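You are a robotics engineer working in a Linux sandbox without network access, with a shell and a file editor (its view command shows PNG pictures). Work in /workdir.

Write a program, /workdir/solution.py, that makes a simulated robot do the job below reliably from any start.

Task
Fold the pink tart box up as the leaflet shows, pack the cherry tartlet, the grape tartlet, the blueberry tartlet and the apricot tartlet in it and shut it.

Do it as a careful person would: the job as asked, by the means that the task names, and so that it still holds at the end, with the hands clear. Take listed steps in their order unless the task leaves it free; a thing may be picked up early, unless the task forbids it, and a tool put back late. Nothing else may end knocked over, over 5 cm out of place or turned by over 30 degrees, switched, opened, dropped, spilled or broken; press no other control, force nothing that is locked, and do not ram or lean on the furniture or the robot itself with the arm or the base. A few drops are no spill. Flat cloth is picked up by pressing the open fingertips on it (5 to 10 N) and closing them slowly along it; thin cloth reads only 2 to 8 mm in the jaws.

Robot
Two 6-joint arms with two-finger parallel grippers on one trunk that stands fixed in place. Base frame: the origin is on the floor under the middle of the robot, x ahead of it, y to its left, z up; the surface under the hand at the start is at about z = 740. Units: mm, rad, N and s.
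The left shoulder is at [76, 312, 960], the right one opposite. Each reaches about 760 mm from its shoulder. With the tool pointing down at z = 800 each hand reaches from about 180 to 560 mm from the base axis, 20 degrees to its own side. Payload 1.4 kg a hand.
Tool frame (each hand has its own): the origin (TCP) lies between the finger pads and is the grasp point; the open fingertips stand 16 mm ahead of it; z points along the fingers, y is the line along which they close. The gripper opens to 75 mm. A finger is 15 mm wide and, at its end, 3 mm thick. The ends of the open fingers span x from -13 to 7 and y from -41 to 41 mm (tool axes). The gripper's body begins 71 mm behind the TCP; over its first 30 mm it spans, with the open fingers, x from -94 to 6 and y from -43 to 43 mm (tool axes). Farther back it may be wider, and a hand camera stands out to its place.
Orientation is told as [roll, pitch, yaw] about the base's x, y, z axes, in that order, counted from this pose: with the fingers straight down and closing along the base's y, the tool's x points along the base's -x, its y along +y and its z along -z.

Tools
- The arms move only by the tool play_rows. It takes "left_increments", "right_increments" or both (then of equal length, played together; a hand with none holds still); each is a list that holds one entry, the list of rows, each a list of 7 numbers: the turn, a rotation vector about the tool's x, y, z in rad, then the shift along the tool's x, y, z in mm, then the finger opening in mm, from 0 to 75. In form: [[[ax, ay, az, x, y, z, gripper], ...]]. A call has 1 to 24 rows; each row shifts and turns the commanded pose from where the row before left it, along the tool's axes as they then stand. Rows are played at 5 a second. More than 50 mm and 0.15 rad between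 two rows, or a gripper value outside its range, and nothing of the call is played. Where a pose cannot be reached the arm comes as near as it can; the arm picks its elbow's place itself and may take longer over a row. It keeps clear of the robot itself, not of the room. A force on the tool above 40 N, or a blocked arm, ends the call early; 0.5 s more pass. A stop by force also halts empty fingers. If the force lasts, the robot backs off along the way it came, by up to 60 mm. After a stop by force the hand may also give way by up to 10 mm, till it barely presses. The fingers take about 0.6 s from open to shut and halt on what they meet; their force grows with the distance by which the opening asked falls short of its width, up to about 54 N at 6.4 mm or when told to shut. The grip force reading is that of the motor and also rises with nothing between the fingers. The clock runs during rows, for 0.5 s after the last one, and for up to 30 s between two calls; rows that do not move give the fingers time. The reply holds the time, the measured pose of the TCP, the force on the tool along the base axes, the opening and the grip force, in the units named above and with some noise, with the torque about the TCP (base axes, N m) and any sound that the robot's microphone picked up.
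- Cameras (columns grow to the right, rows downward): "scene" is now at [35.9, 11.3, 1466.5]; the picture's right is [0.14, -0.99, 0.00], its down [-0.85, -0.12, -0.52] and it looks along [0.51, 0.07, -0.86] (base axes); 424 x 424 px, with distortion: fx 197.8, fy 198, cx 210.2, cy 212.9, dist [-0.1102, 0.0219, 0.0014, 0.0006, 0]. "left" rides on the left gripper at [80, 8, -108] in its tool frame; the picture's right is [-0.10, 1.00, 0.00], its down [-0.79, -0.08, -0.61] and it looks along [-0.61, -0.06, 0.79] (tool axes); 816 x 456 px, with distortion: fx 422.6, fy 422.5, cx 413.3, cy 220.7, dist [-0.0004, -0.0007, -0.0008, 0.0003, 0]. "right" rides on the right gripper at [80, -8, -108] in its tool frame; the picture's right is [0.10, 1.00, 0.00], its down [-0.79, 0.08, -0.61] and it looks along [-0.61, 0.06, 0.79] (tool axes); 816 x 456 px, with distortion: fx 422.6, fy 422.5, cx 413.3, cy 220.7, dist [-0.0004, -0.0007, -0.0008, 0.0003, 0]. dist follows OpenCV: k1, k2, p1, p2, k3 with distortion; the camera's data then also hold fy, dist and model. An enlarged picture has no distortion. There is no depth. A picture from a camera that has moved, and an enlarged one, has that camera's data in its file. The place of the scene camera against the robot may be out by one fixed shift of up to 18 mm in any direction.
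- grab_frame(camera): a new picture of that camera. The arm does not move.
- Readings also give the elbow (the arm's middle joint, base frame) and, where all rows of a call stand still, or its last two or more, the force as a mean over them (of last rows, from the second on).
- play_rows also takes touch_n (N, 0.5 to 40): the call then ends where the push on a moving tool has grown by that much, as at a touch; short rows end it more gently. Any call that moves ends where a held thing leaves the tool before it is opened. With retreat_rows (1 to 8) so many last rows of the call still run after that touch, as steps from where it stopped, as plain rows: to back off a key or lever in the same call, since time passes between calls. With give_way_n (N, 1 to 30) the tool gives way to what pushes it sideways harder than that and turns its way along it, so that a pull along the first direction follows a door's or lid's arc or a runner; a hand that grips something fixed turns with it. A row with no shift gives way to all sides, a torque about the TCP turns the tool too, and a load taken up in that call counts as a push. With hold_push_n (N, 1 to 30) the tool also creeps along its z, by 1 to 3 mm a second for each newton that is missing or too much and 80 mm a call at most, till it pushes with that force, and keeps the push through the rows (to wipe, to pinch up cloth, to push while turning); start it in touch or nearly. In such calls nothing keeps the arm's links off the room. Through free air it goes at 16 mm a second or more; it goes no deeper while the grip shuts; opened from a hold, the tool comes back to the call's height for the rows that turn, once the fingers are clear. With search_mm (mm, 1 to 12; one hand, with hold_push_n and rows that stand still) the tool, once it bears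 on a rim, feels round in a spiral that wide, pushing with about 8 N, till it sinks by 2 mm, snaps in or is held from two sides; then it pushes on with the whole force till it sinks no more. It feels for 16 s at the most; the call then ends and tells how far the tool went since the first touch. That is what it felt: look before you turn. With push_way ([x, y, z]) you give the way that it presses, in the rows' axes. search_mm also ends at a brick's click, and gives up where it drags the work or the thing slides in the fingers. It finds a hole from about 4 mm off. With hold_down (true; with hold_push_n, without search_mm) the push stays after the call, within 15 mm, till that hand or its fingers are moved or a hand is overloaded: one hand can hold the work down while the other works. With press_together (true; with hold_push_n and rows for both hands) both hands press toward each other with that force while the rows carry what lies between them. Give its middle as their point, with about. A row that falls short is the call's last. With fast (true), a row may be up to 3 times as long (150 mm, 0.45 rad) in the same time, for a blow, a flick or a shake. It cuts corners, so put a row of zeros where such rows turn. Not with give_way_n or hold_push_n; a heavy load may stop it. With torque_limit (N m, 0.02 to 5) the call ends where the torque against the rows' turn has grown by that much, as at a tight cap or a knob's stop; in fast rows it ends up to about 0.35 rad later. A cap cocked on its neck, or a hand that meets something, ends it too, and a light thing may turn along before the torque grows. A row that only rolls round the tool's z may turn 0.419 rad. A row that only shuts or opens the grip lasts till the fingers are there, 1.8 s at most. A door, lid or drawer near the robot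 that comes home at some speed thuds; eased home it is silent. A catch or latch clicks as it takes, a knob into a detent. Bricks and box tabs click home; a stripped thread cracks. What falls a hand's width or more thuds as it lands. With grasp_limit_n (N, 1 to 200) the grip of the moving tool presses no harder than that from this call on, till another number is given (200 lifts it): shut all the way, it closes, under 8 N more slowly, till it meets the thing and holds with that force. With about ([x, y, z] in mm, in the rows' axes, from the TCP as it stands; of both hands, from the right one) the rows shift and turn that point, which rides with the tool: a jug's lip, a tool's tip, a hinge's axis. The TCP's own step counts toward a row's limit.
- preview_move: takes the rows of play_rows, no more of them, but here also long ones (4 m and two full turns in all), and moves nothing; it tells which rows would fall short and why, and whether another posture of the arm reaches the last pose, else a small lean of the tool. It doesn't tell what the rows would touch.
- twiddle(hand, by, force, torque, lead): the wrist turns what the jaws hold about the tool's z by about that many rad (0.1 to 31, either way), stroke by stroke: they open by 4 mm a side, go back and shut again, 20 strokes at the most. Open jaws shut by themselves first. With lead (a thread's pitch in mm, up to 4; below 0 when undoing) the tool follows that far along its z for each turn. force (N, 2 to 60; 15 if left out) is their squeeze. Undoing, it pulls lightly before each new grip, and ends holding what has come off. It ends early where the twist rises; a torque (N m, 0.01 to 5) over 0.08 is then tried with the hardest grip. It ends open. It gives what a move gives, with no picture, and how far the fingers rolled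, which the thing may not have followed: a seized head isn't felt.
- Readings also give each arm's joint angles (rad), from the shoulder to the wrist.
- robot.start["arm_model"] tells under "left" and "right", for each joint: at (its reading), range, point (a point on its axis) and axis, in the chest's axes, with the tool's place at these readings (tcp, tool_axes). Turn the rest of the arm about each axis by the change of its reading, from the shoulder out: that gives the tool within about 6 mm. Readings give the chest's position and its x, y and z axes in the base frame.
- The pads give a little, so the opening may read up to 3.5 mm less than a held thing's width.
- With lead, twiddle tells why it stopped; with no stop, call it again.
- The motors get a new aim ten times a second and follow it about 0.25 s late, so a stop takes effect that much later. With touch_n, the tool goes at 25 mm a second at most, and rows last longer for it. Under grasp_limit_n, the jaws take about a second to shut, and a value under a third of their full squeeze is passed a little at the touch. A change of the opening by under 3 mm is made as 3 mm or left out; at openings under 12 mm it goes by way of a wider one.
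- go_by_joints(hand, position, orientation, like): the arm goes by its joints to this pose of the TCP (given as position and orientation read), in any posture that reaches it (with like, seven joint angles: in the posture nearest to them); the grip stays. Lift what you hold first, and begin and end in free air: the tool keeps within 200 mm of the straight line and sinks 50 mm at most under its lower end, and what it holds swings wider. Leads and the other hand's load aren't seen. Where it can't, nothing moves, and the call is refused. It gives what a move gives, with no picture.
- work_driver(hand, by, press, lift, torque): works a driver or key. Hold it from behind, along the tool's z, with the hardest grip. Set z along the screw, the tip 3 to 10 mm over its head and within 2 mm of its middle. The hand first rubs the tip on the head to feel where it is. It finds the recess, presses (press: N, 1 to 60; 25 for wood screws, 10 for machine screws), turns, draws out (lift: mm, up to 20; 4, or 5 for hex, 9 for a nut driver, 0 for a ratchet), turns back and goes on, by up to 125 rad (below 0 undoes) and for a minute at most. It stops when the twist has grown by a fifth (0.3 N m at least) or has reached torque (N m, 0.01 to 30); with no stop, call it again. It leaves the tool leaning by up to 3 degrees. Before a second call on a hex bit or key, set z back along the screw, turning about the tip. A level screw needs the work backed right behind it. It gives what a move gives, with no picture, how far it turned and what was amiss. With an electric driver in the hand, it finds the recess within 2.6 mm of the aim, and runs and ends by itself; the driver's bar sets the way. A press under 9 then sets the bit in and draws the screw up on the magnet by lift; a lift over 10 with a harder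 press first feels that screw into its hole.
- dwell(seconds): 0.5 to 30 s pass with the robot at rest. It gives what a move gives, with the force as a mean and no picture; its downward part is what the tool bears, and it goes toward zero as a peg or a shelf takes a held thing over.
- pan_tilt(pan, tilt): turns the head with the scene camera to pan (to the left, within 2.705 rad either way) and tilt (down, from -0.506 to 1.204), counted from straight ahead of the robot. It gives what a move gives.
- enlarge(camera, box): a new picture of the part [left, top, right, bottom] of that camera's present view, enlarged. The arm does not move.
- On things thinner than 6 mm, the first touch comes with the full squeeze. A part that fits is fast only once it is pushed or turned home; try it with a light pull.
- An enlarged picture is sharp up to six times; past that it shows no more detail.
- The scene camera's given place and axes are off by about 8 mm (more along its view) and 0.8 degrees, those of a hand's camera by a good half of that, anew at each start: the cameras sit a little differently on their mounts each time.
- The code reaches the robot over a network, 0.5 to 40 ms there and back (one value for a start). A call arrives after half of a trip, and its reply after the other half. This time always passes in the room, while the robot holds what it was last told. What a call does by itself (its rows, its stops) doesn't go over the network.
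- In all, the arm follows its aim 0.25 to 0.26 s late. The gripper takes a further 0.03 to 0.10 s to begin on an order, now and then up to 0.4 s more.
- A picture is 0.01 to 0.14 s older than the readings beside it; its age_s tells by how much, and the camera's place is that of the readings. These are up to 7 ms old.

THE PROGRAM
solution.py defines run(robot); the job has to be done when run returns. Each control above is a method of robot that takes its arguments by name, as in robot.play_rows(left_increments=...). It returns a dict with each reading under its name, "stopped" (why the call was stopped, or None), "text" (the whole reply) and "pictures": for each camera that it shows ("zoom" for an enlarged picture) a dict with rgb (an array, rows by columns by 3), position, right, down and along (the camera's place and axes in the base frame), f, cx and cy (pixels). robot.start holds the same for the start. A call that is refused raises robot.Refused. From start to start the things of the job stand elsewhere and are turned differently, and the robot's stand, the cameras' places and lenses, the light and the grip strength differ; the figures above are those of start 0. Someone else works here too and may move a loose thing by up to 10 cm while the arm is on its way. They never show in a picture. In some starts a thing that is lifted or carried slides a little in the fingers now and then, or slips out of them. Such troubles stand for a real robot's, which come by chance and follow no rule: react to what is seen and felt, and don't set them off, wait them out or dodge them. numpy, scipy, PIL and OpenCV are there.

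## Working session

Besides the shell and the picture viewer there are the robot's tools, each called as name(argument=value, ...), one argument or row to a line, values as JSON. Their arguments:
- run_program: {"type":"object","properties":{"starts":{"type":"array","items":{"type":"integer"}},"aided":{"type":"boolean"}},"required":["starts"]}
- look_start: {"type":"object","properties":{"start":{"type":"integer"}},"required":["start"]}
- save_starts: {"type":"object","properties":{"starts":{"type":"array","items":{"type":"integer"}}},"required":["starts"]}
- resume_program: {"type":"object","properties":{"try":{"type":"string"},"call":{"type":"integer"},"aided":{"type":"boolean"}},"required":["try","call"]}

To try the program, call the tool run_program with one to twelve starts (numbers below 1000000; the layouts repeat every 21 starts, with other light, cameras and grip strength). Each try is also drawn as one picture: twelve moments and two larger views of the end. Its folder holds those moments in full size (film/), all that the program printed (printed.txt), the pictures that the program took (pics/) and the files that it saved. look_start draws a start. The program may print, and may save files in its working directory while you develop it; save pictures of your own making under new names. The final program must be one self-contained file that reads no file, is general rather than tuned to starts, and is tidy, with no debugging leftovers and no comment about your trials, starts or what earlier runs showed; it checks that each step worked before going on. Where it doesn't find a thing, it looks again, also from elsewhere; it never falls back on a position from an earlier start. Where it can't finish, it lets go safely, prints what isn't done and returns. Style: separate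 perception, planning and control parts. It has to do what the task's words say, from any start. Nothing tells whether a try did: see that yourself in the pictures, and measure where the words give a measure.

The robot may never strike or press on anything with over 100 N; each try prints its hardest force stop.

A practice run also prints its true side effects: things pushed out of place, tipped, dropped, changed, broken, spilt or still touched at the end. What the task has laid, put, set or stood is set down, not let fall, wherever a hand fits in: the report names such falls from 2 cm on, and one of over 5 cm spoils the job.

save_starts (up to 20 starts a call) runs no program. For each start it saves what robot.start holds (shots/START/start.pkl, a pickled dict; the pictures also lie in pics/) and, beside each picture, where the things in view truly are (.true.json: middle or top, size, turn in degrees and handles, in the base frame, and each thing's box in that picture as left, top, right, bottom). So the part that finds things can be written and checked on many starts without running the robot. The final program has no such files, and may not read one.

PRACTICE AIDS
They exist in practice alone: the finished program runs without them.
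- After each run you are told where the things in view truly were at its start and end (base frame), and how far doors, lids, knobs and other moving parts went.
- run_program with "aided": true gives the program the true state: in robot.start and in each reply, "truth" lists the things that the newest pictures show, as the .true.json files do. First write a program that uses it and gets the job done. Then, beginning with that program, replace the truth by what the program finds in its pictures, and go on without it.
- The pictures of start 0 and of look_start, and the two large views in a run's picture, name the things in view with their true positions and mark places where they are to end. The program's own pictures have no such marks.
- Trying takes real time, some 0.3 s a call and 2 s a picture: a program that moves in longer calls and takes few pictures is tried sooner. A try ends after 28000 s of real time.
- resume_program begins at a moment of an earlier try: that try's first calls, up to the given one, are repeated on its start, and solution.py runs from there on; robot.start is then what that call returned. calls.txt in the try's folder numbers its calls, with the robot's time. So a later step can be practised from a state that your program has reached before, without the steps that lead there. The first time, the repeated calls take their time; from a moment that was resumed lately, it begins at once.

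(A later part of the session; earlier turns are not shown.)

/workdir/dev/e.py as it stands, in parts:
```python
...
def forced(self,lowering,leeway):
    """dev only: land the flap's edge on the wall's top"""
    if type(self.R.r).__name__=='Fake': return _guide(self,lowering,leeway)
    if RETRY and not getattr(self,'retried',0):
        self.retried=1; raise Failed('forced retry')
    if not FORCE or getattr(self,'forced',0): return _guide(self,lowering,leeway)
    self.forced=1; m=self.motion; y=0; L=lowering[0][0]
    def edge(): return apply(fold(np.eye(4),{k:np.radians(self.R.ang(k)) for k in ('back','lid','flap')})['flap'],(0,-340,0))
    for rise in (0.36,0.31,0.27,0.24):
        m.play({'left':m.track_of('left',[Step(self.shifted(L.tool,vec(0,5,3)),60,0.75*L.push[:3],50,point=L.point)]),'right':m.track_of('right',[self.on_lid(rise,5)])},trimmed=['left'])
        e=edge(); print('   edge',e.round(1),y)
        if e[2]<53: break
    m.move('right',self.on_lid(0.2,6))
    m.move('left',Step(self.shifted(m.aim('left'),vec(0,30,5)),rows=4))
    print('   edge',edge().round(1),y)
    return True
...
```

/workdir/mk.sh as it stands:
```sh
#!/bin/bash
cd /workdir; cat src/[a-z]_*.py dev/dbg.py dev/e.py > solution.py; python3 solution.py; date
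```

resume_program(
  try="092_start185",
  call=585,
  aided=true,
)

```text
start 185: the program ran to its end; ended at 1051 s after 67 calls; force stops 0; side effects: none; picture: runs/100_start185/film.png
truly, at the start (base frame, mm): pink tart box middle [460.0, -191.0, 742.0], turned 180.0 degrees; cherry tartlet middle [458.0, 164.0, 762.0], turned 94.0 degrees; pink tart box inside top [460.0, -193.0, 743.0], turned 180.0 degrees; grape tartlet middle [452.0, 249.0, 762.0], turned 117.0 degrees; blueberry tartlet middle [358.0, 157.0, 762.0], turned 140.0 degrees; apricot tartlet middle [352.0, 242.0, 762.0], turned 163.0 degrees; pastry board middle [405.0, 203.0, 746.0], turned 94.0 degrees; pink tart box right front ear middle [354.0, -79.0, 741.0], turned to 0.0 degrees (shut 90.0, open 0.0); pink tart box right side middle [354.0, -191.0, 742.0], turned to -0.0 degrees (shut 90.0, open 0.0); pink tart box front wall middle [460.0, -80.0, 741.0], turned to 0.0 degrees (shut 90.0, open 0.0); pink tart box wall top middle [460.0, -52.0, 741.0], turned to -0.0 degrees (shut 90.0, open 0.0); pink tart box inner wall middle [460.0, -25.0, 741.0], turned to -0.0 degrees (shut 90.0, open 0.0); pink tart box right back ear middle [354.0, -302.0, 742.0], turned to -0.0 degrees (shut 90.0, open 0.0); pink tart box back wall middle [460.0, -303.0, 742.0], turned to -0.0 degrees (shut 90.0, open 0.0); pink tart box left front ear middle [566.0, -79.0, 741.0], turned to 0.0 degrees (shut 90.0, open 0.0); pink tart box left side middle [566.0, -192.0, 742.0], turned to -0.0 degrees (shut 90.0, open 0.0)
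truly, at the end (base frame, mm): pink tart box middle [379.0, -137.0, 741.0], turned 178.0 degrees; pink tart box inside top [379.0, -138.0, 743.0], turned 178.0 degrees; pink tart box right back ear middle [323.0, -219.0, 766.0], turned to 89.5 degrees (shut 90.0, open 0.0); pink tart box back wall middle [376.0, -224.0, 766.0], turned to 88.0 degrees (shut 90.0, open 0.0); pastry board middle [405.0, 203.0, 746.0], turned 94.0 degrees; pink tart box right lid wing middle [303.0, -139.0, 768.0], turned to 94.9 degrees (shut 90.0, open 0.0); pink tart box right side middle [297.0, -134.0, 766.0], turned to 90.3 degrees (shut 90.0, open 0.0); pink tart box lid middle [379.0, -143.0, 787.0], turned to 94.3 degrees (shut 90.0, open 0.0); pink tart box left lid wing middle [455.0, -143.0, 768.0], turned to 90.6 degrees (shut 90.0, open 0.0); pink tart box left side middle [460.0, -139.0, 766.0], turned to 89.6 degrees (shut 90.0, open 0.0); pink tart box right front ear middle [329.0, -52.0, 766.0], turned to 89.6 degrees (shut 90.0, open 0.0); pink tart box wall top middle [381.0, -53.0, 790.0], turned to 90.7 degrees (shut 90.0, open 0.0)
truly, parts that move: pink tart box right front ear turns from 90 (shut) to 0 (open) degrees: 0 at the start, 0 to 89.6 on the way, 89.6 at the end; pink tart box right side turns from 90 (shut) to 0 (open) degrees: -0 at the start, -0 to 90.5 on the way, 90.3 at the end; pink tart box front wall turns from 90 (shut) to 0 (open) degrees: 0 at the start, 0 to 89.4 on the way, 89.4 at the end; pink tart box wall top turns from 90 (shut) to 0 (open) degrees: -0 at the start, -0 to 90.7 on the way, 90.7 at the end; pink tart box inner wall turns from 90 (shut) to 0 (open) degrees: -0 at the start, -0 to 88.5 on the way, 88.5 at the end;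 pink tart box right back ear turns from 90 (shut) to 0 (open) degrees: -0 at the start, -0 to 90 on the way, 89.5 at the end; pink tart box back wall turns from 90 (shut) to 0 (open) degrees: -0 at the start, -0 to 90.5 on the way, 88 at the end; pink tart box left front ear turns from 90 (shut) to 0 (open) degrees: 0 at the start, 0 to 0 on the way, 0 at the end
```

```bash
cd /workdir; awk '/forced/{q=1} q' $(ls -d runs/*_start185 | tail -1)/out.txt | grep -v "follow_both" | cut -c1-150 | head -50
```

```text
#630 forced l[27 81 57][-34 82 58] e[-4 -2 -6] F[4 -2 -3] g60/0 r[-1 5 81] e[-1 -1 -7] F[1 -1 3] g0/42 | (381,-132,2)y-1 back=87 lid=77 flap=101 
   edge [ 0.  73.1 52.5] 0
#631 forced r[-10 3 57] e[-10 -7 -17] F[0 -0 4] g0/42 | (379,-137,1)y-2 lid=92 flap=88 
#632 forced l[29 114 64][-31 114 65] e[-1 0 -4] F[4 -2 -2] g60/0 | 
   edge [ 0.  78.  11.1] 0
slope 0.026 True
#633 tuck_flap r[-11 5 50] e[-11 -8 -6] F[-2 -4 9] g0/42 | back=90 
#634 tuck_flap l[-27 176 75][33 176 74] e[3 3 -4] F[5 -2 -1] g60/0 | 
  look#635 l 0.91 79 err(4,9,1) lid=92/92 flap=105/88! FBE=86/90 score
#636 press_lid r[-10 7 52] e[-10 -6 -14] F[4 2 -2] g0/43 | back=88 lid=94 flap=86 
#637 press_lid r[2 7 67] e[2 -5 2] F[0 1 -2] g0/42 | 
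#638 press_lid r[-4 9 63] e[-4 -3 -3] F[0 -1 2] g0/42 | 
#639 press_lid r[-0 13 65] e[-0 1 -1] F[-4 -2 1] g0/42 | 
#640 press_lid r[-0 9 55] e[-0 -4 -4] F[-0 -0 2] g0/43 | 
#641 press_lid r[2 14 58] e[2 0 -1] F[1 -1 -3] g0/42 | 
#642 press_lid r[-2 13 51] e[-2 -0 -1] F[0 -1 5] g0/42 | 
#643 press_lid r[-1 15 51] e[-1 2 3] F[-2 -2 4] g0/42 | 
#644 press_lid r[-1 15 51] e[-1 1 3] F[-2 -2 7] g0/43 | 
#645 press_lid r[-1 15 50] e[-1 1 2] F[-1 -1 9] g0/42 | 
#646 press_lid r[-0 14 50] e[-0 1 2] F[-2 -2 8] g0/42 | 
#648 press_lid r[5 -77 162] e[5 -2 2] F[1 1 -2] g0/42 | 
  look#652 h 0.88 279 err(5,7,1) back=89/88 lid=93/94 score
== CP 652 t=1051 shut the lid | (379,-137,1)y-2 NS=90 FS=90 NFE=90 NBE=90 FBE=90 back=88 lid=94 NW=95 FW=91 
END 652 1051.3 (379,-137,1)y-2 NS=90 FS=90 NFE=90 NBE=90 FBE=90 back=88 lid=94 NW=95 FW=91 
```

```bash
cd /workdir && sed -i 's/vec(0,5,3)),60,0.75\*L.push\[:3\]/vec(0,10,0)),60,0.6*L.push[:3]/' dev/e.py && ./mk.sh
```

```text
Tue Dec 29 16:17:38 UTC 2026
```

resume_program(
  try="092_start185",
  call=585,
  aided=true,
)

```text
start 185: the program ran to its end; ended at 1283 s after 261 calls; force stops 0; side effects: none; picture: runs/101_start185/film.png
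truly, at the start (base frame, mm): pink tart box middle [460.0, -191.0, 742.0], turned 180.0 degrees; cherry tartlet middle [458.0, 164.0, 762.0], turned 94.0 degrees; pink tart box inside top [460.0, -193.0, 743.0], turned 180.0 degrees; grape tartlet middle [452.0, 249.0, 762.0], turned 117.0 degrees; blueberry tartlet middle [358.0, 157.0, 762.0], turned 140.0 degrees; apricot tartlet middle [352.0, 242.0, 762.0], turned 163.0 degrees; pastry board middle [405.0, 203.0, 746.0], turned 94.0 degrees; pink tart box right front ear middle [354.0, -79.0, 741.0], turned to 0.0 degrees (shut 90.0, open 0.0); pink tart box right side middle [354.0, -191.0, 742.0], turned to -0.0 degrees (shut 90.0, open 0.0); pink tart box front wall middle [460.0, -80.0, 741.0], turned to 0.0 degrees (shut 90.0, open 0.0); pink tart box wall top middle [460.0, -52.0, 741.0], turned to -0.0 degrees (shut 90.0, open 0.0); pink tart box inner wall middle [460.0, -25.0, 741.0], turned to -0.0 degrees (shut 90.0, open 0.0); pink tart box right back ear middle [354.0, -302.0, 742.0], turned to -0.0 degrees (shut 90.0, open 0.0); pink tart box back wall middle [460.0, -303.0, 742.0], turned to -0.0 degrees (shut 90.0, open 0.0); pink tart box left front ear middle [566.0, -79.0, 741.0], turned to 0.0 degrees (shut 90.0, open 0.0); pink tart box left side middle [566.0, -192.0, 742.0], turned to -0.0 degrees (shut 90.0, open 0.0)
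truly, at the end (base frame, mm): pink tart box middle [383.0, -221.0, 741.0], turned 180.0 degrees; cherry tartlet middle [413.0, -183.0, 753.0], turned 28.0 degrees; pink tart box inside top [383.0, -223.0, 743.0], turned 180.0 degrees; grape tartlet middle [350.0, -184.0, 753.0], turned 86.0 degrees; blueberry tartlet middle [352.0, -255.0, 753.0], turned 65.0 degrees; apricot tartlet middle [419.0, -258.0, 753.0], turned 132.0 degrees; pink tart box right lid wing middle [307.0, -292.0, 855.0], turned to 94.4 degrees (shut 90.0, open 0.0); pink tart box lid flap middle [382.0, -280.0, 954.0], turned to -3.9 degrees (shut 90.0, open 0.0); pink tart box lid middle [382.0, -311.0, 858.0], turned to 56.4 degrees (shut 90.0, open 0.0); pink tart box right back ear middle [328.0, -305.0, 766.0], turned to 87.5 degrees (shut 90.0, open 0.0); pink tart box back wall middle [382.0, -323.0, 761.0], turned to 52.5 degrees (shut 90.0, open 0.0); pink tart box left lid wing middle [459.0, -293.0, 855.0], turned to 89.8 degrees (shut 90.0, open 0.0); pink tart box right side middle [301.0, -221.0, 766.0], turned to 90.3 degrees (shut 90.0, open 0.0); pink tart box left back ear middle [436.0, -306.0, 766.0], turned to 86.7 degrees (shut 90.0, open 0.0); pastry board middle [405.0, 203.0, 746.0], turned 94.0 degrees; pink tart box left side middle [464.0, -222.0, 766.0], turned to 89.3 degrees (shut 90.0, open 0.0)
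truly, parts that move: pink tart box right front ear turns from 90 (shut) to 0 (open) degrees: 0 at the start, 0 to 0 on the way, 0 at the end; pink tart box right side turns from 90 (shut) to 0 (open) degrees: -0 at the start, -0 to 90.5 on the way, 90.3 at the end; pink tart box front wall turns from 90 (shut) to 0 (open) degrees: 0 at the start, 0 to 90.5 on the way, 89.4 at the end; pink tart box wall top turns from 90 (shut) to 0 (open) degrees: -0 at the start, -0 to 90.7 on the way, 90.5 at the end; pink tart box inner wall turns from 90 (shut) to 0 (open) degrees: -0 at the start, -0 to 88.7 on the way, 88.6 at the end; pink tart box right back ear turns from 90 (shut) to 0 (open) degrees: -0 at the start, -0 to 90 on the way, 87.5 at the end; pink tart box back wall turns from 90 (shut) to 0 (open) degrees: -0 at the start, -0 to 90.5 on the way, 52.5 at the end; pink tart box left front ear turns from 90 (shut) to 0 (open) degrees: 0 at the start, 0 to 0 on the way, 0 at the end
```

```bash
cd /workdir; awk '/forced/{q=1} q' $(ls -d runs/*_start185 | tail -1)/out.txt | grep -v "follow_both" | cut -c1-150 | head -50
```

```text
#634 forced l[-30 90 58][30 90 58] e[0 1 -3] F[4 -2 -3] g60/0 r[-4 5 87] e[-4 -1 -1] F[0 -0 6] g0/42 | (381,-137,1)y-1 lid=76 flap=83 
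   edge [ 0.  83.6 65. ] 0
#635 forced l[-30 103 52][30 104 51] e[-0 15 -9] F[3 0 -4] g60/0 r[-4 8 78] e[-4 0 -6] F[-0 -2 8] g0/42 | lid=80 flap=63 
   edge [ 0.  96.6 58.4] 0
#636 forced l[-31 106 50][29 107 50] e[-1 18 -11] F[4 0 -4] g60/0 r[-4 8 75] e[-4 -1 -5] F[-0 -1 9] g0/42 | back=86 lid=81 flap=58 
   edge [ 0.  99.9 56.7] 0
#637 forced l[-31 108 50][29 109 49] e[-1 20 -12] F[5 -0 -4] g60/0 r[-4 8 73] e[-4 -2 -4] F[0 -2 10] g0/42 | (380,-138,1)y-1 lid=82 flap=52 
   edge [  0.  102.5  55.8] 0
#638 forced r[-5 6 66] e[-5 -5 -7] F[1 -2 5] g0/42 | (380,-141,1)y0 lid=87 flap=41 
#639 forced l[-30 121 61][31 122 61] e[0 3 -5] F[5 -4 -2] g60/0 | back=89 flap=38 
   edge [  0.  110.8  38.9] 0
slope 0.071 True
#640 tuck_flap r[-7 8 58] e[-7 -5 -3] F[-3 -4 11] g0/43 | back=90 flap=26 
#641 tuck_flap l[-28 181 71][33 182 71] e[3 3 -5] F[5 -2 -2] g60/0 | flap=24 
  look#642 l 0.77 101c err(4,8,0) lid=83/87 flap=55/24! FBE=86/90 score
#643 tuck_flap r[-2 -0 91] e[-2 -4 -4] F[-0 0 -2] g0/42 | back=85 lid=74 flap=44 
#644 tuck_flap r[-1 2 93] e[-1 -1 -1] F[1 -1 -3] g0/42 | 
#645 tuck_flap l[-29 136 73][31 136 73] e[1 -2 1] F[-4 3 1] g60/0 | lid=73 
  look#646 l 0.89 83 err(3,8,1) back=90/85 lid=68/73 flap=85/44! FBE=86/90 score
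  look#671 l 0.55 68c err(5,8,1) back=90/86 lid=69/76! flap=103/85! FBE=86/90 FW=95/90
#672 guide_flap l[29 69 59][-32 70 59] e[-1 -6 -2] F[-2 4 -0] g60/0 r[-6 1 83] e[-6 -6 -4] F[1 1 2] g0/42 | (385,-174,1)y-1 lid=80 flap=77 
#673 guide_flap l[31 71 61][-29 72 61] e[1 -6 -0] F[4 -2 -0] g60/0 r[-7 2 79] e[-7 -7 -2] F[-3 -12 28] g0/42 | back=86 lid=81 flap=73 
#674 guide_flap l[33 69 66][-27 70 65] e[3 -10 5] F[4 -4 -2] g60/0 r[-15 4 59] e[-15 -7 -16] F[-1 -2 7] g0/42 | (379,-176,1)y0 back=90 lid=87 flap=24 
slope 0.048 True
#675 tuck_flap r[-15 4 57] e[-15 -9 -2] F[-3 -3 12] g0/42 | flap=9 
#676 tuck_flap l[-30 142 67][30 143 67] e[-0 3 -4] F[4 -2 -3] g60/0 | lid=88 flap=2 
  look#677 l 0.87 73c err(5,8,0) lid=92/88 flap=105/2! FBE=86/90 FW=95/90 score
#678 press_lid r[-10 10 60] e[-10 -3 -6] F[4 2 0] g0/42 | (379,-177,1)y0 back=87 lid=90 flap=20 
#679 press_lid r[-4 8 62] e[-4 -5 -4] F[0 -1 -2] g0/42 | lid=89 flap=22 
#680 press_lid r[0 9 63] e[0 -3 -2] F[1 -0 -2] g0/42 | 
#681 press_lid r[3 13 66] e[3 1 1] F[1 -1 -2] g0/42 | lid=87 
#682 press_lid r[4 11 67] e[4 -1 1] F[-0 1 -2] g0/42 | 
#683 press_lid r[1 14 59] e[1 1 0] F[1 -0 4] g0/42 | lid=90 flap=18 
#684 press_lid r[1 14 56] e[1 0 4] F[-3 -2 10] g0/42 | lid=91 flap=2 
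#685 press_lid r[1 13 55] e[1 -0 3] F[-3 -2 12] g0/42 | flap=1 
#686 press_lid r[1 14 55] e[1 0 3] F[-6 -4 16] g0/43 | back=88 
#687 press_lid r[1 14 54] e[1 0 2] F[-5 -4 17] g0/42 | flap=-6 
#689 press_lid r[3 -75 167] e[2 -1 3] F[-0 0 -2] g0/42 | NBE=88 FBE=87 back=54 lid=57 flap=13 
  look#693 h 0.85 258c err(5,7,-0) back=52/54 lid=58/57 flap=92/13! FW=95/90 score
  look#695 l 0.66 92c err(5,7,-0) flap=67/13!
#696 brace_box l[-1 80 65] e[-1 -3 1] F[-5 2 2] g0/40 | 
#699 brace_box l[1 84 51] e[1 1 -0] F[-3 5 13] g0/40 | front=90 
#701 lower_lid r[-4 -113 54] e[-4 -0 -3] F[2 -4 -2] g0/42 | back=56 
#702 lower_lid r[1 -110 59] e[1 -0 -0] F[1 -3 -2] g0/42 | back=59 
#703 lower_lid r[1 -107 59] e[1 -2 -1] F[1 -4 -2] g0/42 | back=61 
#704 lower_lid r[1 -102 61] e[1 -1 -2] F[3 -4 -2] g0/42 | FBE=88 back=66 
#705 lower_lid r[-0 -97 63] e[-0 -1 -1] F[2 -4 -3] g0/43 | NBE=88 back=70 
#706 lower_lid r[0 -91 64] e[0 -0 -1] F[3 -4 -2] g0/42 | back=75 
#707 lower_lid r[0 -86 66] e[0 -0 -0] F[2 -3 -2] g0/43 | back=78 lid=59 
#708 lower_lid r[0 -81 68] e[0 -0 1] F[2 -4 -2] g0/42 | FBE=89 back=80 lid=60 
```

```bash
cd /workdir && ls && cat mk.sh fin.sh && cat dev/e.py && wc -l src/*.py
```

```text
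bak
dev
fin.sh
mk.sh
pics
runs
shots
solution.py
src
start0
tmp
#!/bin/bash
cd /workdir; cat src/[a-z]_*.py dev/dbg.py dev/e.py > solution.py; python3 solution.py; date
#!/bin/bash
cd /workdir; cat src/[a-z]_*.py > solution.py; python3 solution.py; date
def exp(J,n):
    tasks=J.tasks()
    for k in range(getattr(J,'stage',0),len(tasks)):
        J.R.verbose=k>0; J.carry_out(*tasks[k]); J.stage=k+1; mark(J,tasks[k][0])
        if k==STOP: raise Failed('stop')
STOP=99
FORCE=True; RETRY=False
_guide=Job.guide_flap
def forced(self,lowering,leeway):
    """dev only: land the flap's edge on the wall's top"""
    if type(self.R.r).__name__=='Fake': return _guide(self,lowering,leeway)
    if RETRY and not getattr(self,'retried',0):
        self.retried=1; raise Failed('forced retry')
    if not FORCE or getattr(self,'forced',0): return _guide(self,lowering,leeway)
    self.forced=1; m=self.motion; y=0; L=lowering[0][0]
    def edge(): return apply(fold(np.eye(4),{k:np.radians(self.R.ang(k)) for k in ('back','lid','flap')})['flap'],(0,-340,0))
    for rise in (0.36,0.31,0.27,0.24):
        m.play({'left':m.track_of('left',[Step(self.shifted(L.tool,vec(0,10,0)),60,0.6*L.push[:3],50,point=L.point)]),'right':m.track_of('right',[self.on_lid(rise,5)])},trimmed=['left'])
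        e=edge(); print('   edge',e.round(1),y)
        if e[2]<53: break
    m.move('right',self.on_lid(0.2,6))
    m.move('left',Step(self.shifted(m.aim('left'),vec(0,30,5)),rows=4))
    print('   edge',edge().round(1),y)
    return True
Job.guide_flap=forced
   230 src/a_geometry.py
   672 src/b_perception.py
   342 src/c_planning.py
   338 src/d_control.py
   891 src/e_job.py
  2473 total
```

```bash
cd /workdir && sed -i 's/^FORCE=True; RETRY=False/FORCE=False; RETRY=False/' dev/e.py && cp -r src bak/src_102 && ./mk.sh && timeout 500 python3 dev/dry.py 5 | tail -15
```

```text
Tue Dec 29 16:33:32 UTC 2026
  grasp cherry [ 0.24 -0.29 -1.45]
  grasp grape [ 0.08 -0.53 -0.65]
  grasp blueberry [ 0.4  -0.44 -1.76]
  grasp apricot [ 0.48 -0.63 -0.77]
5 ok 676 s; lowest over y>0/35: carry_out/attempt/raise_sides/hold/travel 32/54 carry_out/attempt/raise_sides/hold 26/58 carry_out/attempt/raise_sides/let_go -57/-36 carry_out/attempt/raise_front 19/38 carry_out/attempt/lock_front/roll_front 38/43 carry_out/attempt/pack_all/pack/dmv/move_tartlet/g/take_tartlet/g/lower_to 16/16 carry_out/attempt/pack_all/pack/dmv/move_tartlet/dsd/g/set_down_tartlet/carry_tartlet 24/24 carry_out/attempt/shut/lower_lid/clamp_box 25/25 carry_out/attempt/shut/lower_lid/unclamp_box 13/13 
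 margins carry_out/attempt/pack_all/move_box 0.13 carry_out/attempt/pack_all/move_box/leave_side 0.13 
 trunk carry_out/attempt/pack_all/move_box/grip_side/travel 122 carry_out/attempt/pack_all/move_box/travel 162 carry_out/attempt/pack_all/park/travel 114 carry_out/attempt/pack_all/pack/dmv/move_tartlet/g/take_tartlet/travel 138
```

```bash
cd /workdir && cat src/e_job.py | sed -n 1,330p
```

```text
# ======================================================================================
# The job
# ======================================================================================

PARKED = {hand: pose(turn([0, -0.1, 0]) @ POINTING_DOWN, (230, s * 430, 950)) for hand, s in zip(HANDS, (1, -1))}
VIEWS = {"right": [((-90, -60, 190), (0.2, 0.05, -1), (-1, 0, 0)), ((-60, -60, 100), (0.1, 0.1, -1), (-1, 0, 0)),
                   ((-40, 0, 70), (0.3, 0.2, -1), (-0.3, -1, 0)), ((-60, -20, 70), (0.1, 0.3, -1), (-0.5, 1, 0))],
         "left": [((-70, 120, 190), (0.3, -0.4, -1), (-1, 0.3, 0)), ((-40, 100, 100), (0.3, -0.3, -1), (-1, 0.3, 0)),
                  ((-40, 70, 70), (0.3, -0.5, -1), (0, 1, 0)), ((-60, 80, 70), (0.4, -0.3, -1), (-1, -0.4, 0))]}
WORK_PLACE, PACKING_PLACE = (397, -188), (380, -125)
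SURVEYS = [at_tartlet(vec(*place), lean, heading) for place, lean, heading in (
    ((265, 240, 990), -0.05, 0), ((330, 180, 980), -0.05, -0.2), ((400, 150, 930), 0, -0.3),
    ((380, 330, 960), 0, 0), ((330, 40, 900), 0, -0.7))]
HEAD_TARGETS = ((400, -40), (400, -300), (400, 300))
SIDES, WINGS = ("near side", "far side"), ("near wing", "far wing")
FRONT_EARS, BACK_EARS = ("far front ear", "near front ear"), ("near back ear", "far back ear")

EAR_SCANS = [scan(([ear], -0.9, 1.9)) for ear in FRONT_EARS + BACK_EARS]
LID_SCAN = [scan((["lid"], 1.05, 1.68), (["flap"], 0.85, 1.9))]
LOCKED = dict.fromkeys(("front", "rim", "inner"), np.pi / 2)

# What the head looks at to check a task: a point on the box's long axis, a radius round it, and the creases to scan.
AT_BASE = 20, 190, []
AT_SIDES = 0, 190, [scan(([side], 0, 2)) for side in SIDES] + EAR_SCANS
AT_EARS = 0, 180, EAR_SCANS
AT_FRONT = 10, 180, [scan((["front"], 0, 1.06), (["rim", "inner"], 0.03, 1.25)) + [LOCKED]] + EAR_SCANS[2:]
AT_BACK_EARS = -30, 170, EAR_SCANS[2:]
AT_WINGS = -190, 190, [scan(([crease], 0, 2)) for crease in (*WINGS, "flap")]
AT_LID = -70, 230, [scan((["back"], 0.03, 1.65), (["lid"], -0.04, 1.65))]
AT_WHOLE = -70, 260, []


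class Job:
    def __init__(self, robot):
        self.motion = Motion(robot)
        self.arms, self.tracker = self.motion.arms, self.motion.tracker
        self.eyes = Eyes(robot, self.arms, self.tracker)
        self.loose, self.packed, self.vacated = {}, {}, []
        self.calibrated, self.rim_pressed = set(), False

    def tasks(self):
        """Each task's words, its action, the test that it is done, and the view that this test goes by."""
        def above(angle, *creases):
            return min(self.angle(crease) for crease in creases) > angle

        return [
            ("lay the blank ready", self.get_ready, lambda: len(self.calibrated) == 2, AT_BASE),
            ("raise the side walls", self.raise_sides, lambda: above(1.47, *SIDES), AT_SIDES),
            ("turn in the front ears", self.turn_front_ears, lambda: above(1.2, *FRONT_EARS), AT_EARS),
            ("raise the front wall", self.raise_front, lambda: above(0.65, "front"), AT_FRONT),
            ("lock the front wall", self.lock_front, lambda: self.rim_pressed and self.tracker.is_locked(), AT_FRONT),
            ("turn in the back ears", self.turn_back_ears, lambda: above(1.2, *BACK_EARS), AT_BACK_EARS),
            ("fold the flap and wings", self.fold_wings, lambda: above(0.88, "flap") and above(1.5, *WINGS), AT_WINGS),
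            ("raise the back wall", self.raise_back, lambda: above(0.3, "back"), AT_LID),
            ("pack the tartlets", self.pack_all, lambda: len(self.packed) == len(TARTLETS), AT_WHOLE),
            ("shut the lid", self.shut, lambda: self.angle("back", "lid") > 3.05, AT_LID)]

    def attempt(self, words, act, *arguments):
        """Returns whether an action ran to its end; if not, the hands are taken off the work."""
        try:
            act(*arguments)
        except (Failed, ValueError) as trouble:
            print(f"Trying to {words}: {trouble}.")
            self.withdraw()
            return False
        return True

    def carry_out(self, words, act, is_done, view):
        for _ in range(4):
            if is_done():
                return
            self.attempt(words, act)
            if not any(self.attempt("check the box", self.survey, view) for _ in range(3)):
                raise Failed("the box could not be checked")
        if not is_done():
            raise Failed("it did not work in four tries")

    # ---- common moves and looks ----

    def at(self, place, z, x, point=TIP):
        return pointing(self.tracker.box(), place, z, x, point)

    def angle(self, *creases):
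        return sum(self.tracker.angles()[crease] for crease in creases)

    def is_parked(self, hand):
        return np.linalg.norm(self.motion.aim(hand)[:3, 3] - PARKED[hand][:3, 3]) < 50

    def park(self, hand):
        if not self.is_parked(hand):
            top = np.vstack(outlines(self.tracker.panels()))[:, 2].max() - TABLE
            self.motion.travel(hand, PARKED[hand], clear=np.clip(top + 20, 75, 190 if hand == "right" else 110))

    def recover(self, hand):
        """After a move that was cut short: let go, rise, and make the commanded pose known again."""
        self.motion.get_clear(hand, min(WIDEST, self.arms[hand].opening + 20))

    def withdraw(self):
        """Take both hands off the work; one that holds it down goes last."""
        for hand in sorted(HANDS, key=lambda hand: self.arms[hand].push.any()):
            if not self.is_parked(hand):
                self.recover(hand)
        self.tracker.disturb(10, 0.06)

    def look(self, hand, scans=()):
        if self.eyes.look(hand, scans) < 0.55:
            raise Failed("the box does not look as expected")

    def survey(self, view):
        """With both hands out of the way, look at the box from the head."""
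        for hand in HANDS:
            self.park(hand)
        self.tracker.disturb(4, 0.03)
        if self.eyes.wide is None or self.eyes.look_from_head(*view) < 0.65:
            self.find_box(view)
        for crease in HELD_BY_TABS if self.tracker.is_locked() else ():
            self.tracker.expect(crease, np.pi / 2, 0.012)

    def find_box(self, view):
        for target in HEAD_TARGETS:
            self.eyes.turn_head(target)
            if (self.eyes.find_box() and self.eyes.look_from_head(-70, 300, view[2]) > 0.4
                    and self.eyes.look_from_head(*view) > 0.55):
                return
        raise Failed("the box was not found")

    # ---- getting ready ----

    def get_ready(self):
        for hand in HANDS:
            self.motion.jump(hand, self.motion.posture(hand, PARKED[hand]))
        self.find_box(AT_BASE)
        self.calibrate("right")
        self.slide_blank(WORK_PLACE)
        self.park("right")
        self.calibrate("left")

    def calibrate(self, hand):
        """Learn an arm's errors from several views of the box."""
        mount_known = False
        for view in VIEWS[hand]:
            self.motion.travel(hand, self.at(*view), WIDEST)
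            if mount_known:
                self.look(hand)
            else:
                mount_known = self.eyes.check_mount(hand)
        self.calibrated.add(hand)

    def is_near(self, goal, within):
        return max(np.linalg.norm(self.tracker.box()[:2, 3] - goal), 180 * abs(self.tracker.get("box")[5])) < within

    def slide_blank(self, goal, within=10):
        """Draw the flat box over the table by two fingertips pressed on its base."""
        motion = self.motion
        for attempt in range(6):
            if self.is_near(goal, within * (1 if attempt < 3 else 2)):
                return
            way, twist = vec(*goal, TABLE) - self.tracker.box()[:3, 3], np.clip(-self.tracker.get("box")[5], -0.5, 0.5)
            first, above = (self.at((0, -62, z), -EZ, -EX) for z in (3, 14))
            last = pose(position=1.25 * way + 4 * unit(way)) @ turn_about(self.tracker.box()[:3, 3], EZ * twist) @ first
            motion.travel("right", above, WIDEST)
            motion.move("right", Step(first, speed=30), Step(first, push=-8 * EZ, rows=3),
                        Step(first, push=4 * unit(way) - 9 * EZ),
                        Step(last, push=5 * unit(way) - 9 * EZ, speed=70, rows=2))
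            self.let_go("right")
            self.park("right")
            self.find_box(AT_BASE)
        raise Failed("the box could not be drawn into reach")

    def move_box(self, goal, within):
        """Move the box by one of its raised side walls."""
        motion = self.motion
        for attempt in range(4):
            if self.is_near(goal, within * (1 if attempt < 2 else 2)):
                return
            self.park("left")
            box, there = self.tracker.box(), pose(position=(*goal, TABLE))
            self.grip_side("near side" if box[0, 3] > 370 else "far side", np.pi / 2, 10)
            tool = there @ np.linalg.inv(box) @ motion.aim("right")
            motion.move("right", Step(tool, speed=60))
            motion.settle("right", tool, 2)
            self.leave_side()
            way, twist = (there - box)[:2, 3], -self.tracker.get("box")[5]
            self.tracker.disturb(3 + 0.1 * np.linalg.norm(way), 0.04 + 0.2 * abs(twist), (*way, twist))
            motion.travel("right", self.at(*VIEWS["right"][0]), WIDEST)
            self.look("right")
        raise Failed("the box could not be moved into reach")

    # ---- folding with one hand ----

    def pinch_side(self, crease, along):
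        """Which way round the right hand stands at a crease, and how far it can tilt there."""
        def room(tool):
            q = self.motion.posture("right", tool)
            return -1 if q is None else self.arms["right"].chain.margin(q)

        def bearable(step):
            return self.arms["right"].effort(self.motion.posture("right", step.tool), step.push) < 1.12

        pinch = max((Pinch(self.tracker.panels(), crease, along, side) for side in (1, -1)),
                    key=lambda pinch: min(room(pinch.tool(0, WIDEST, -22, 78)), room(pinch.tool(0.45, 55, -32, 3))))
        steps = {tilt: pinch.step(tilt, 45, -32, press=21) for tilt in np.arange(0.4, 0.85, 0.02)}
        tilts = [tilt for tilt, step in steps.items() if room(step.tool) > 0.13 and (tilt < 0.47 or bearable(step))]
        if not tilts:
            raise Failed(f"the {crease} is out of reach")
        return pinch.side, tilts[-1]

    def prise(self, pinch, width, steepest, hooked):
        """Pinch a flat panel by its edge against a fingertip near its crease, and tilt it up before it can creep out.

        That fingertip holds by friction, or is hooked into the crease.
        """
        motion, arm, press, top = self.motion, self.arms["right"], 24, min(steepest, 0.75)
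        opening = min(WIDEST, width + 17)
        motion.move("right", pinch.step(-0.05, opening, -11, 14, speed=60),
                    pinch.step(-0.06, opening, -11, 2, speed=20),
                    pinch.step(-0.06, opening, -11, press=press, moment=-0.3, rows=3))
        motion.move("right", pinch.step(-0.06, width + 6, -8, press=press, moment=-0.3, grip=0, rows=8),
                    grasp_limit_n=19)
        if hooked and arm.opening > width - 1:
            x = self.foot_at(pinch) + arm.opening - width
            motion.move("right", *(pinch.step(-0.06, width - 2, x, press=force, moment=-0.3, grip=width - 6, rows=3)
                                   for force in (11, 21)), grasp_limit_n=25)
        opening, x = arm.opening, self.foot_at(pinch)
        motion.move("right", self.eased(pinch, top, opening, x, 4, 22, grip=opening - 12, rows=round(top / 0.125)),
                    grasp_limit_n=19)
        self.leave(pinch, top, x, 19)

    def eased(self, pinch, *place, **more):
        """A step whose push leans outwards as far as is needed for the wrist to bear it."""
        steps = [pinch.step(*place, **more, outwards=force) for force in np.arange(0, 3.1, 0.5)]
        q = self.motion.posture("right", steps[0].tool)
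        return next((step for step in steps if q is None or self.arms["right"].effort(q, step.push) < 1), steps[-1])

    def foot_at(self, pinch):
        return apply(np.linalg.inv(pinch.frame) @ self.motion.tool("right"), pinch.foot(self.arms["right"].opening))[0]

    def tilt_up(self, pinch, width, rest, bend, steepest):
        """Take a low panel lightly by its edge and tilt it up, while the jaws follow it, but not beyond a bend.

        The stroke is brisk, for the fingertips creep on the card; under a light grip the jaws follow but slowly.
        """
        motion, arm, press, foot = self.motion, self.arms["right"], 20, widest_foot(width, rest)
        force, closing = (4.5, 1.15) if rest < 0.5 else (8.5, 3.5)
        motion.move("right", *self.descent(pinch, LEVEL, foot), pinch.step(LEVEL, WIDEST, -foot, press=press, rows=3))
        motion.move("right", pinch.step(LEVEL, WIDEST - 5, -foot, press=press, grip=WIDEST - 22, rows=6),
                    grasp_limit_n=force)
        x, tilt, opening, steps = self.foot_at(pinch), LEVEL, arm.opening, []
        for tilt, gap in plan_tilt(width, rest, opening - width * np.cos(rest), steepest):
            least = width * np.cos(min(bend, 2.3) - tilt) - x * np.cos(tilt)
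            rows, opening = max(2, round((opening - gap) / closing)), gap
            steps.append(self.eased(pinch, tilt, max(gap, least), x + 4 * tilt, press=press + 3 * tilt,
                                    grip=max(gap - 12, least), rows=rows))
        motion.move("right", *steps)
        motion.call("dwell", seconds=1.5)
        self.leave(pinch, tilt, self.foot_at(pinch), press)

    def fold_over(self, pinch, crease, width, rest, bend, steepest):
        """Take a panel that stands well off the table, and fold it as far towards a bend as the hand can."""
        motion, press, foot = self.motion, 18, widest_foot(width, rest)
        motion.move("right", *self.descent(pinch, LEVEL, foot), pinch.step(LEVEL, WIDEST, -foot, press=press, rows=3))
        for highest in (0.62, 0.56, 0.5, 0.44):
            rows = plan_fold(width, rest, foot, bend, steepest, highest)
            if all(motion.posture("right", pinch.tool(tilt, gap, -foot, 3.5)) is not None for tilt, gap, *_ in rows):
                break
        steps = []
        for (tilt, gap, angle, lever), grip in zip(rows[1:], in_steps([row[1] for row in rows[1:]], WIDEST)):
            moment = crease_moment(crease, angle, rest) * (1 + foot * np.cos(angle) / lever)
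            steps.append(pinch.step(tilt, gap, -foot, press=press, grip=grip, moment=moment))
        motion.move("right", *steps, grasp_limit_n=200)
        motion.call("dwell", seconds=4)
        back = [pinch.step(tilt, gap + 6, -foot, press=press) for tilt, gap, angle, _ in rows[-2::-2] if angle > 1.9]
        if back:
            motion.move("right", *back)
        self.leave(pinch, rows[-1][0] if not back else 0.5, -foot, press)

    def descent(self, pinch, tilt, foot):
        return [pinch.step(tilt, WIDEST, 5 - foot, 18, speed=70), pinch.step(tilt, WIDEST, 3 - foot, 9, speed=30),
                pinch.step(tilt, WIDEST, -foot, 3, speed=20)]

    def ascent(self, pinch, tilt, x):
        return [pinch.step(tilt, WIDEST, x, 6, rows=2), pinch.step(tilt, WIDEST, x + 3, 16),
                pinch.step(0, WIDEST, x + 3, 70, speed=120)]

    def leave(self, pinch, tilt, x, press):
        """Let a panel spring back while the foot still holds the card down, then rise."""
        opening = self.arms["right"].opening
        self.motion.move("right", pinch.step(tilt, opening + 6, x, press=press, grip=min(WIDEST, opening + 16), rows=2),
                         pinch.step(tilt / 2, WIDEST, x, press=press, rows=3), *self.ascent(pinch, tilt / 2, x),
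                         grasp_limit_n=200)

    def crease(self, crease, along, width, wanted, enough, loose=False):
        """Bend a panel in stages until it rests at about the wanted angle; a loose box that strays is drawn back."""
        scans, before = (), -1.0
        for stroke in range(16):
            if loose:
                self.move_box(WORK_PLACE, 26)
            side, steepest = self.pinch_side(crease, along)
            above = Pinch(self.tracker.panels(), crease, along, side).tool(0, WIDEST, -22, 78)
            self.motion.travel("right", above, WIDEST)
            self.look("right", scans)
            rest, pinch = max(self.angle(crease), 0), Pinch(self.tracker.panels(), crease, along, side)
            if rest > enough:
                return
            try:
                if rest < (0.25 if rest < before + 0.02 and stroke % 2 else 0.14):
                    self.prise(pinch, width, steepest, rest > 0.06 or stroke % 3 == 0)
                elif rest < 0.75:
                    self.tilt_up(pinch, width, rest, bend_for(wanted - 0.12), steepest)
                else:
                    self.fold_over(pinch, crease, width, rest, bend_for(wanted - 0.12), steepest)
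            except Failed as trouble:
                print(f"Folding the {crease}: {trouble}.")
                self.recover("right")
            self.tracker.disturb(6, 0.04)
            scans, before = [scan(([crease], max(rest - 0.3, 0), 2.1))], rest
        raise Failed(f"the {crease} does not stay up")

    def fold_wings(self):
        if self.angle("flap") < 0.92:
            self.crease("flap", -25, 41.5, 1.12, 0.92, loose=True)
        for wing in WINGS:
            if self.angle(wing) < 1.55:
                self.crease(wing, -230, 41.3, 1.7, 1.55, loose=True)

    # ---- folding with both hands ----

    def placed(self, place, rotation, point=TIP):
```

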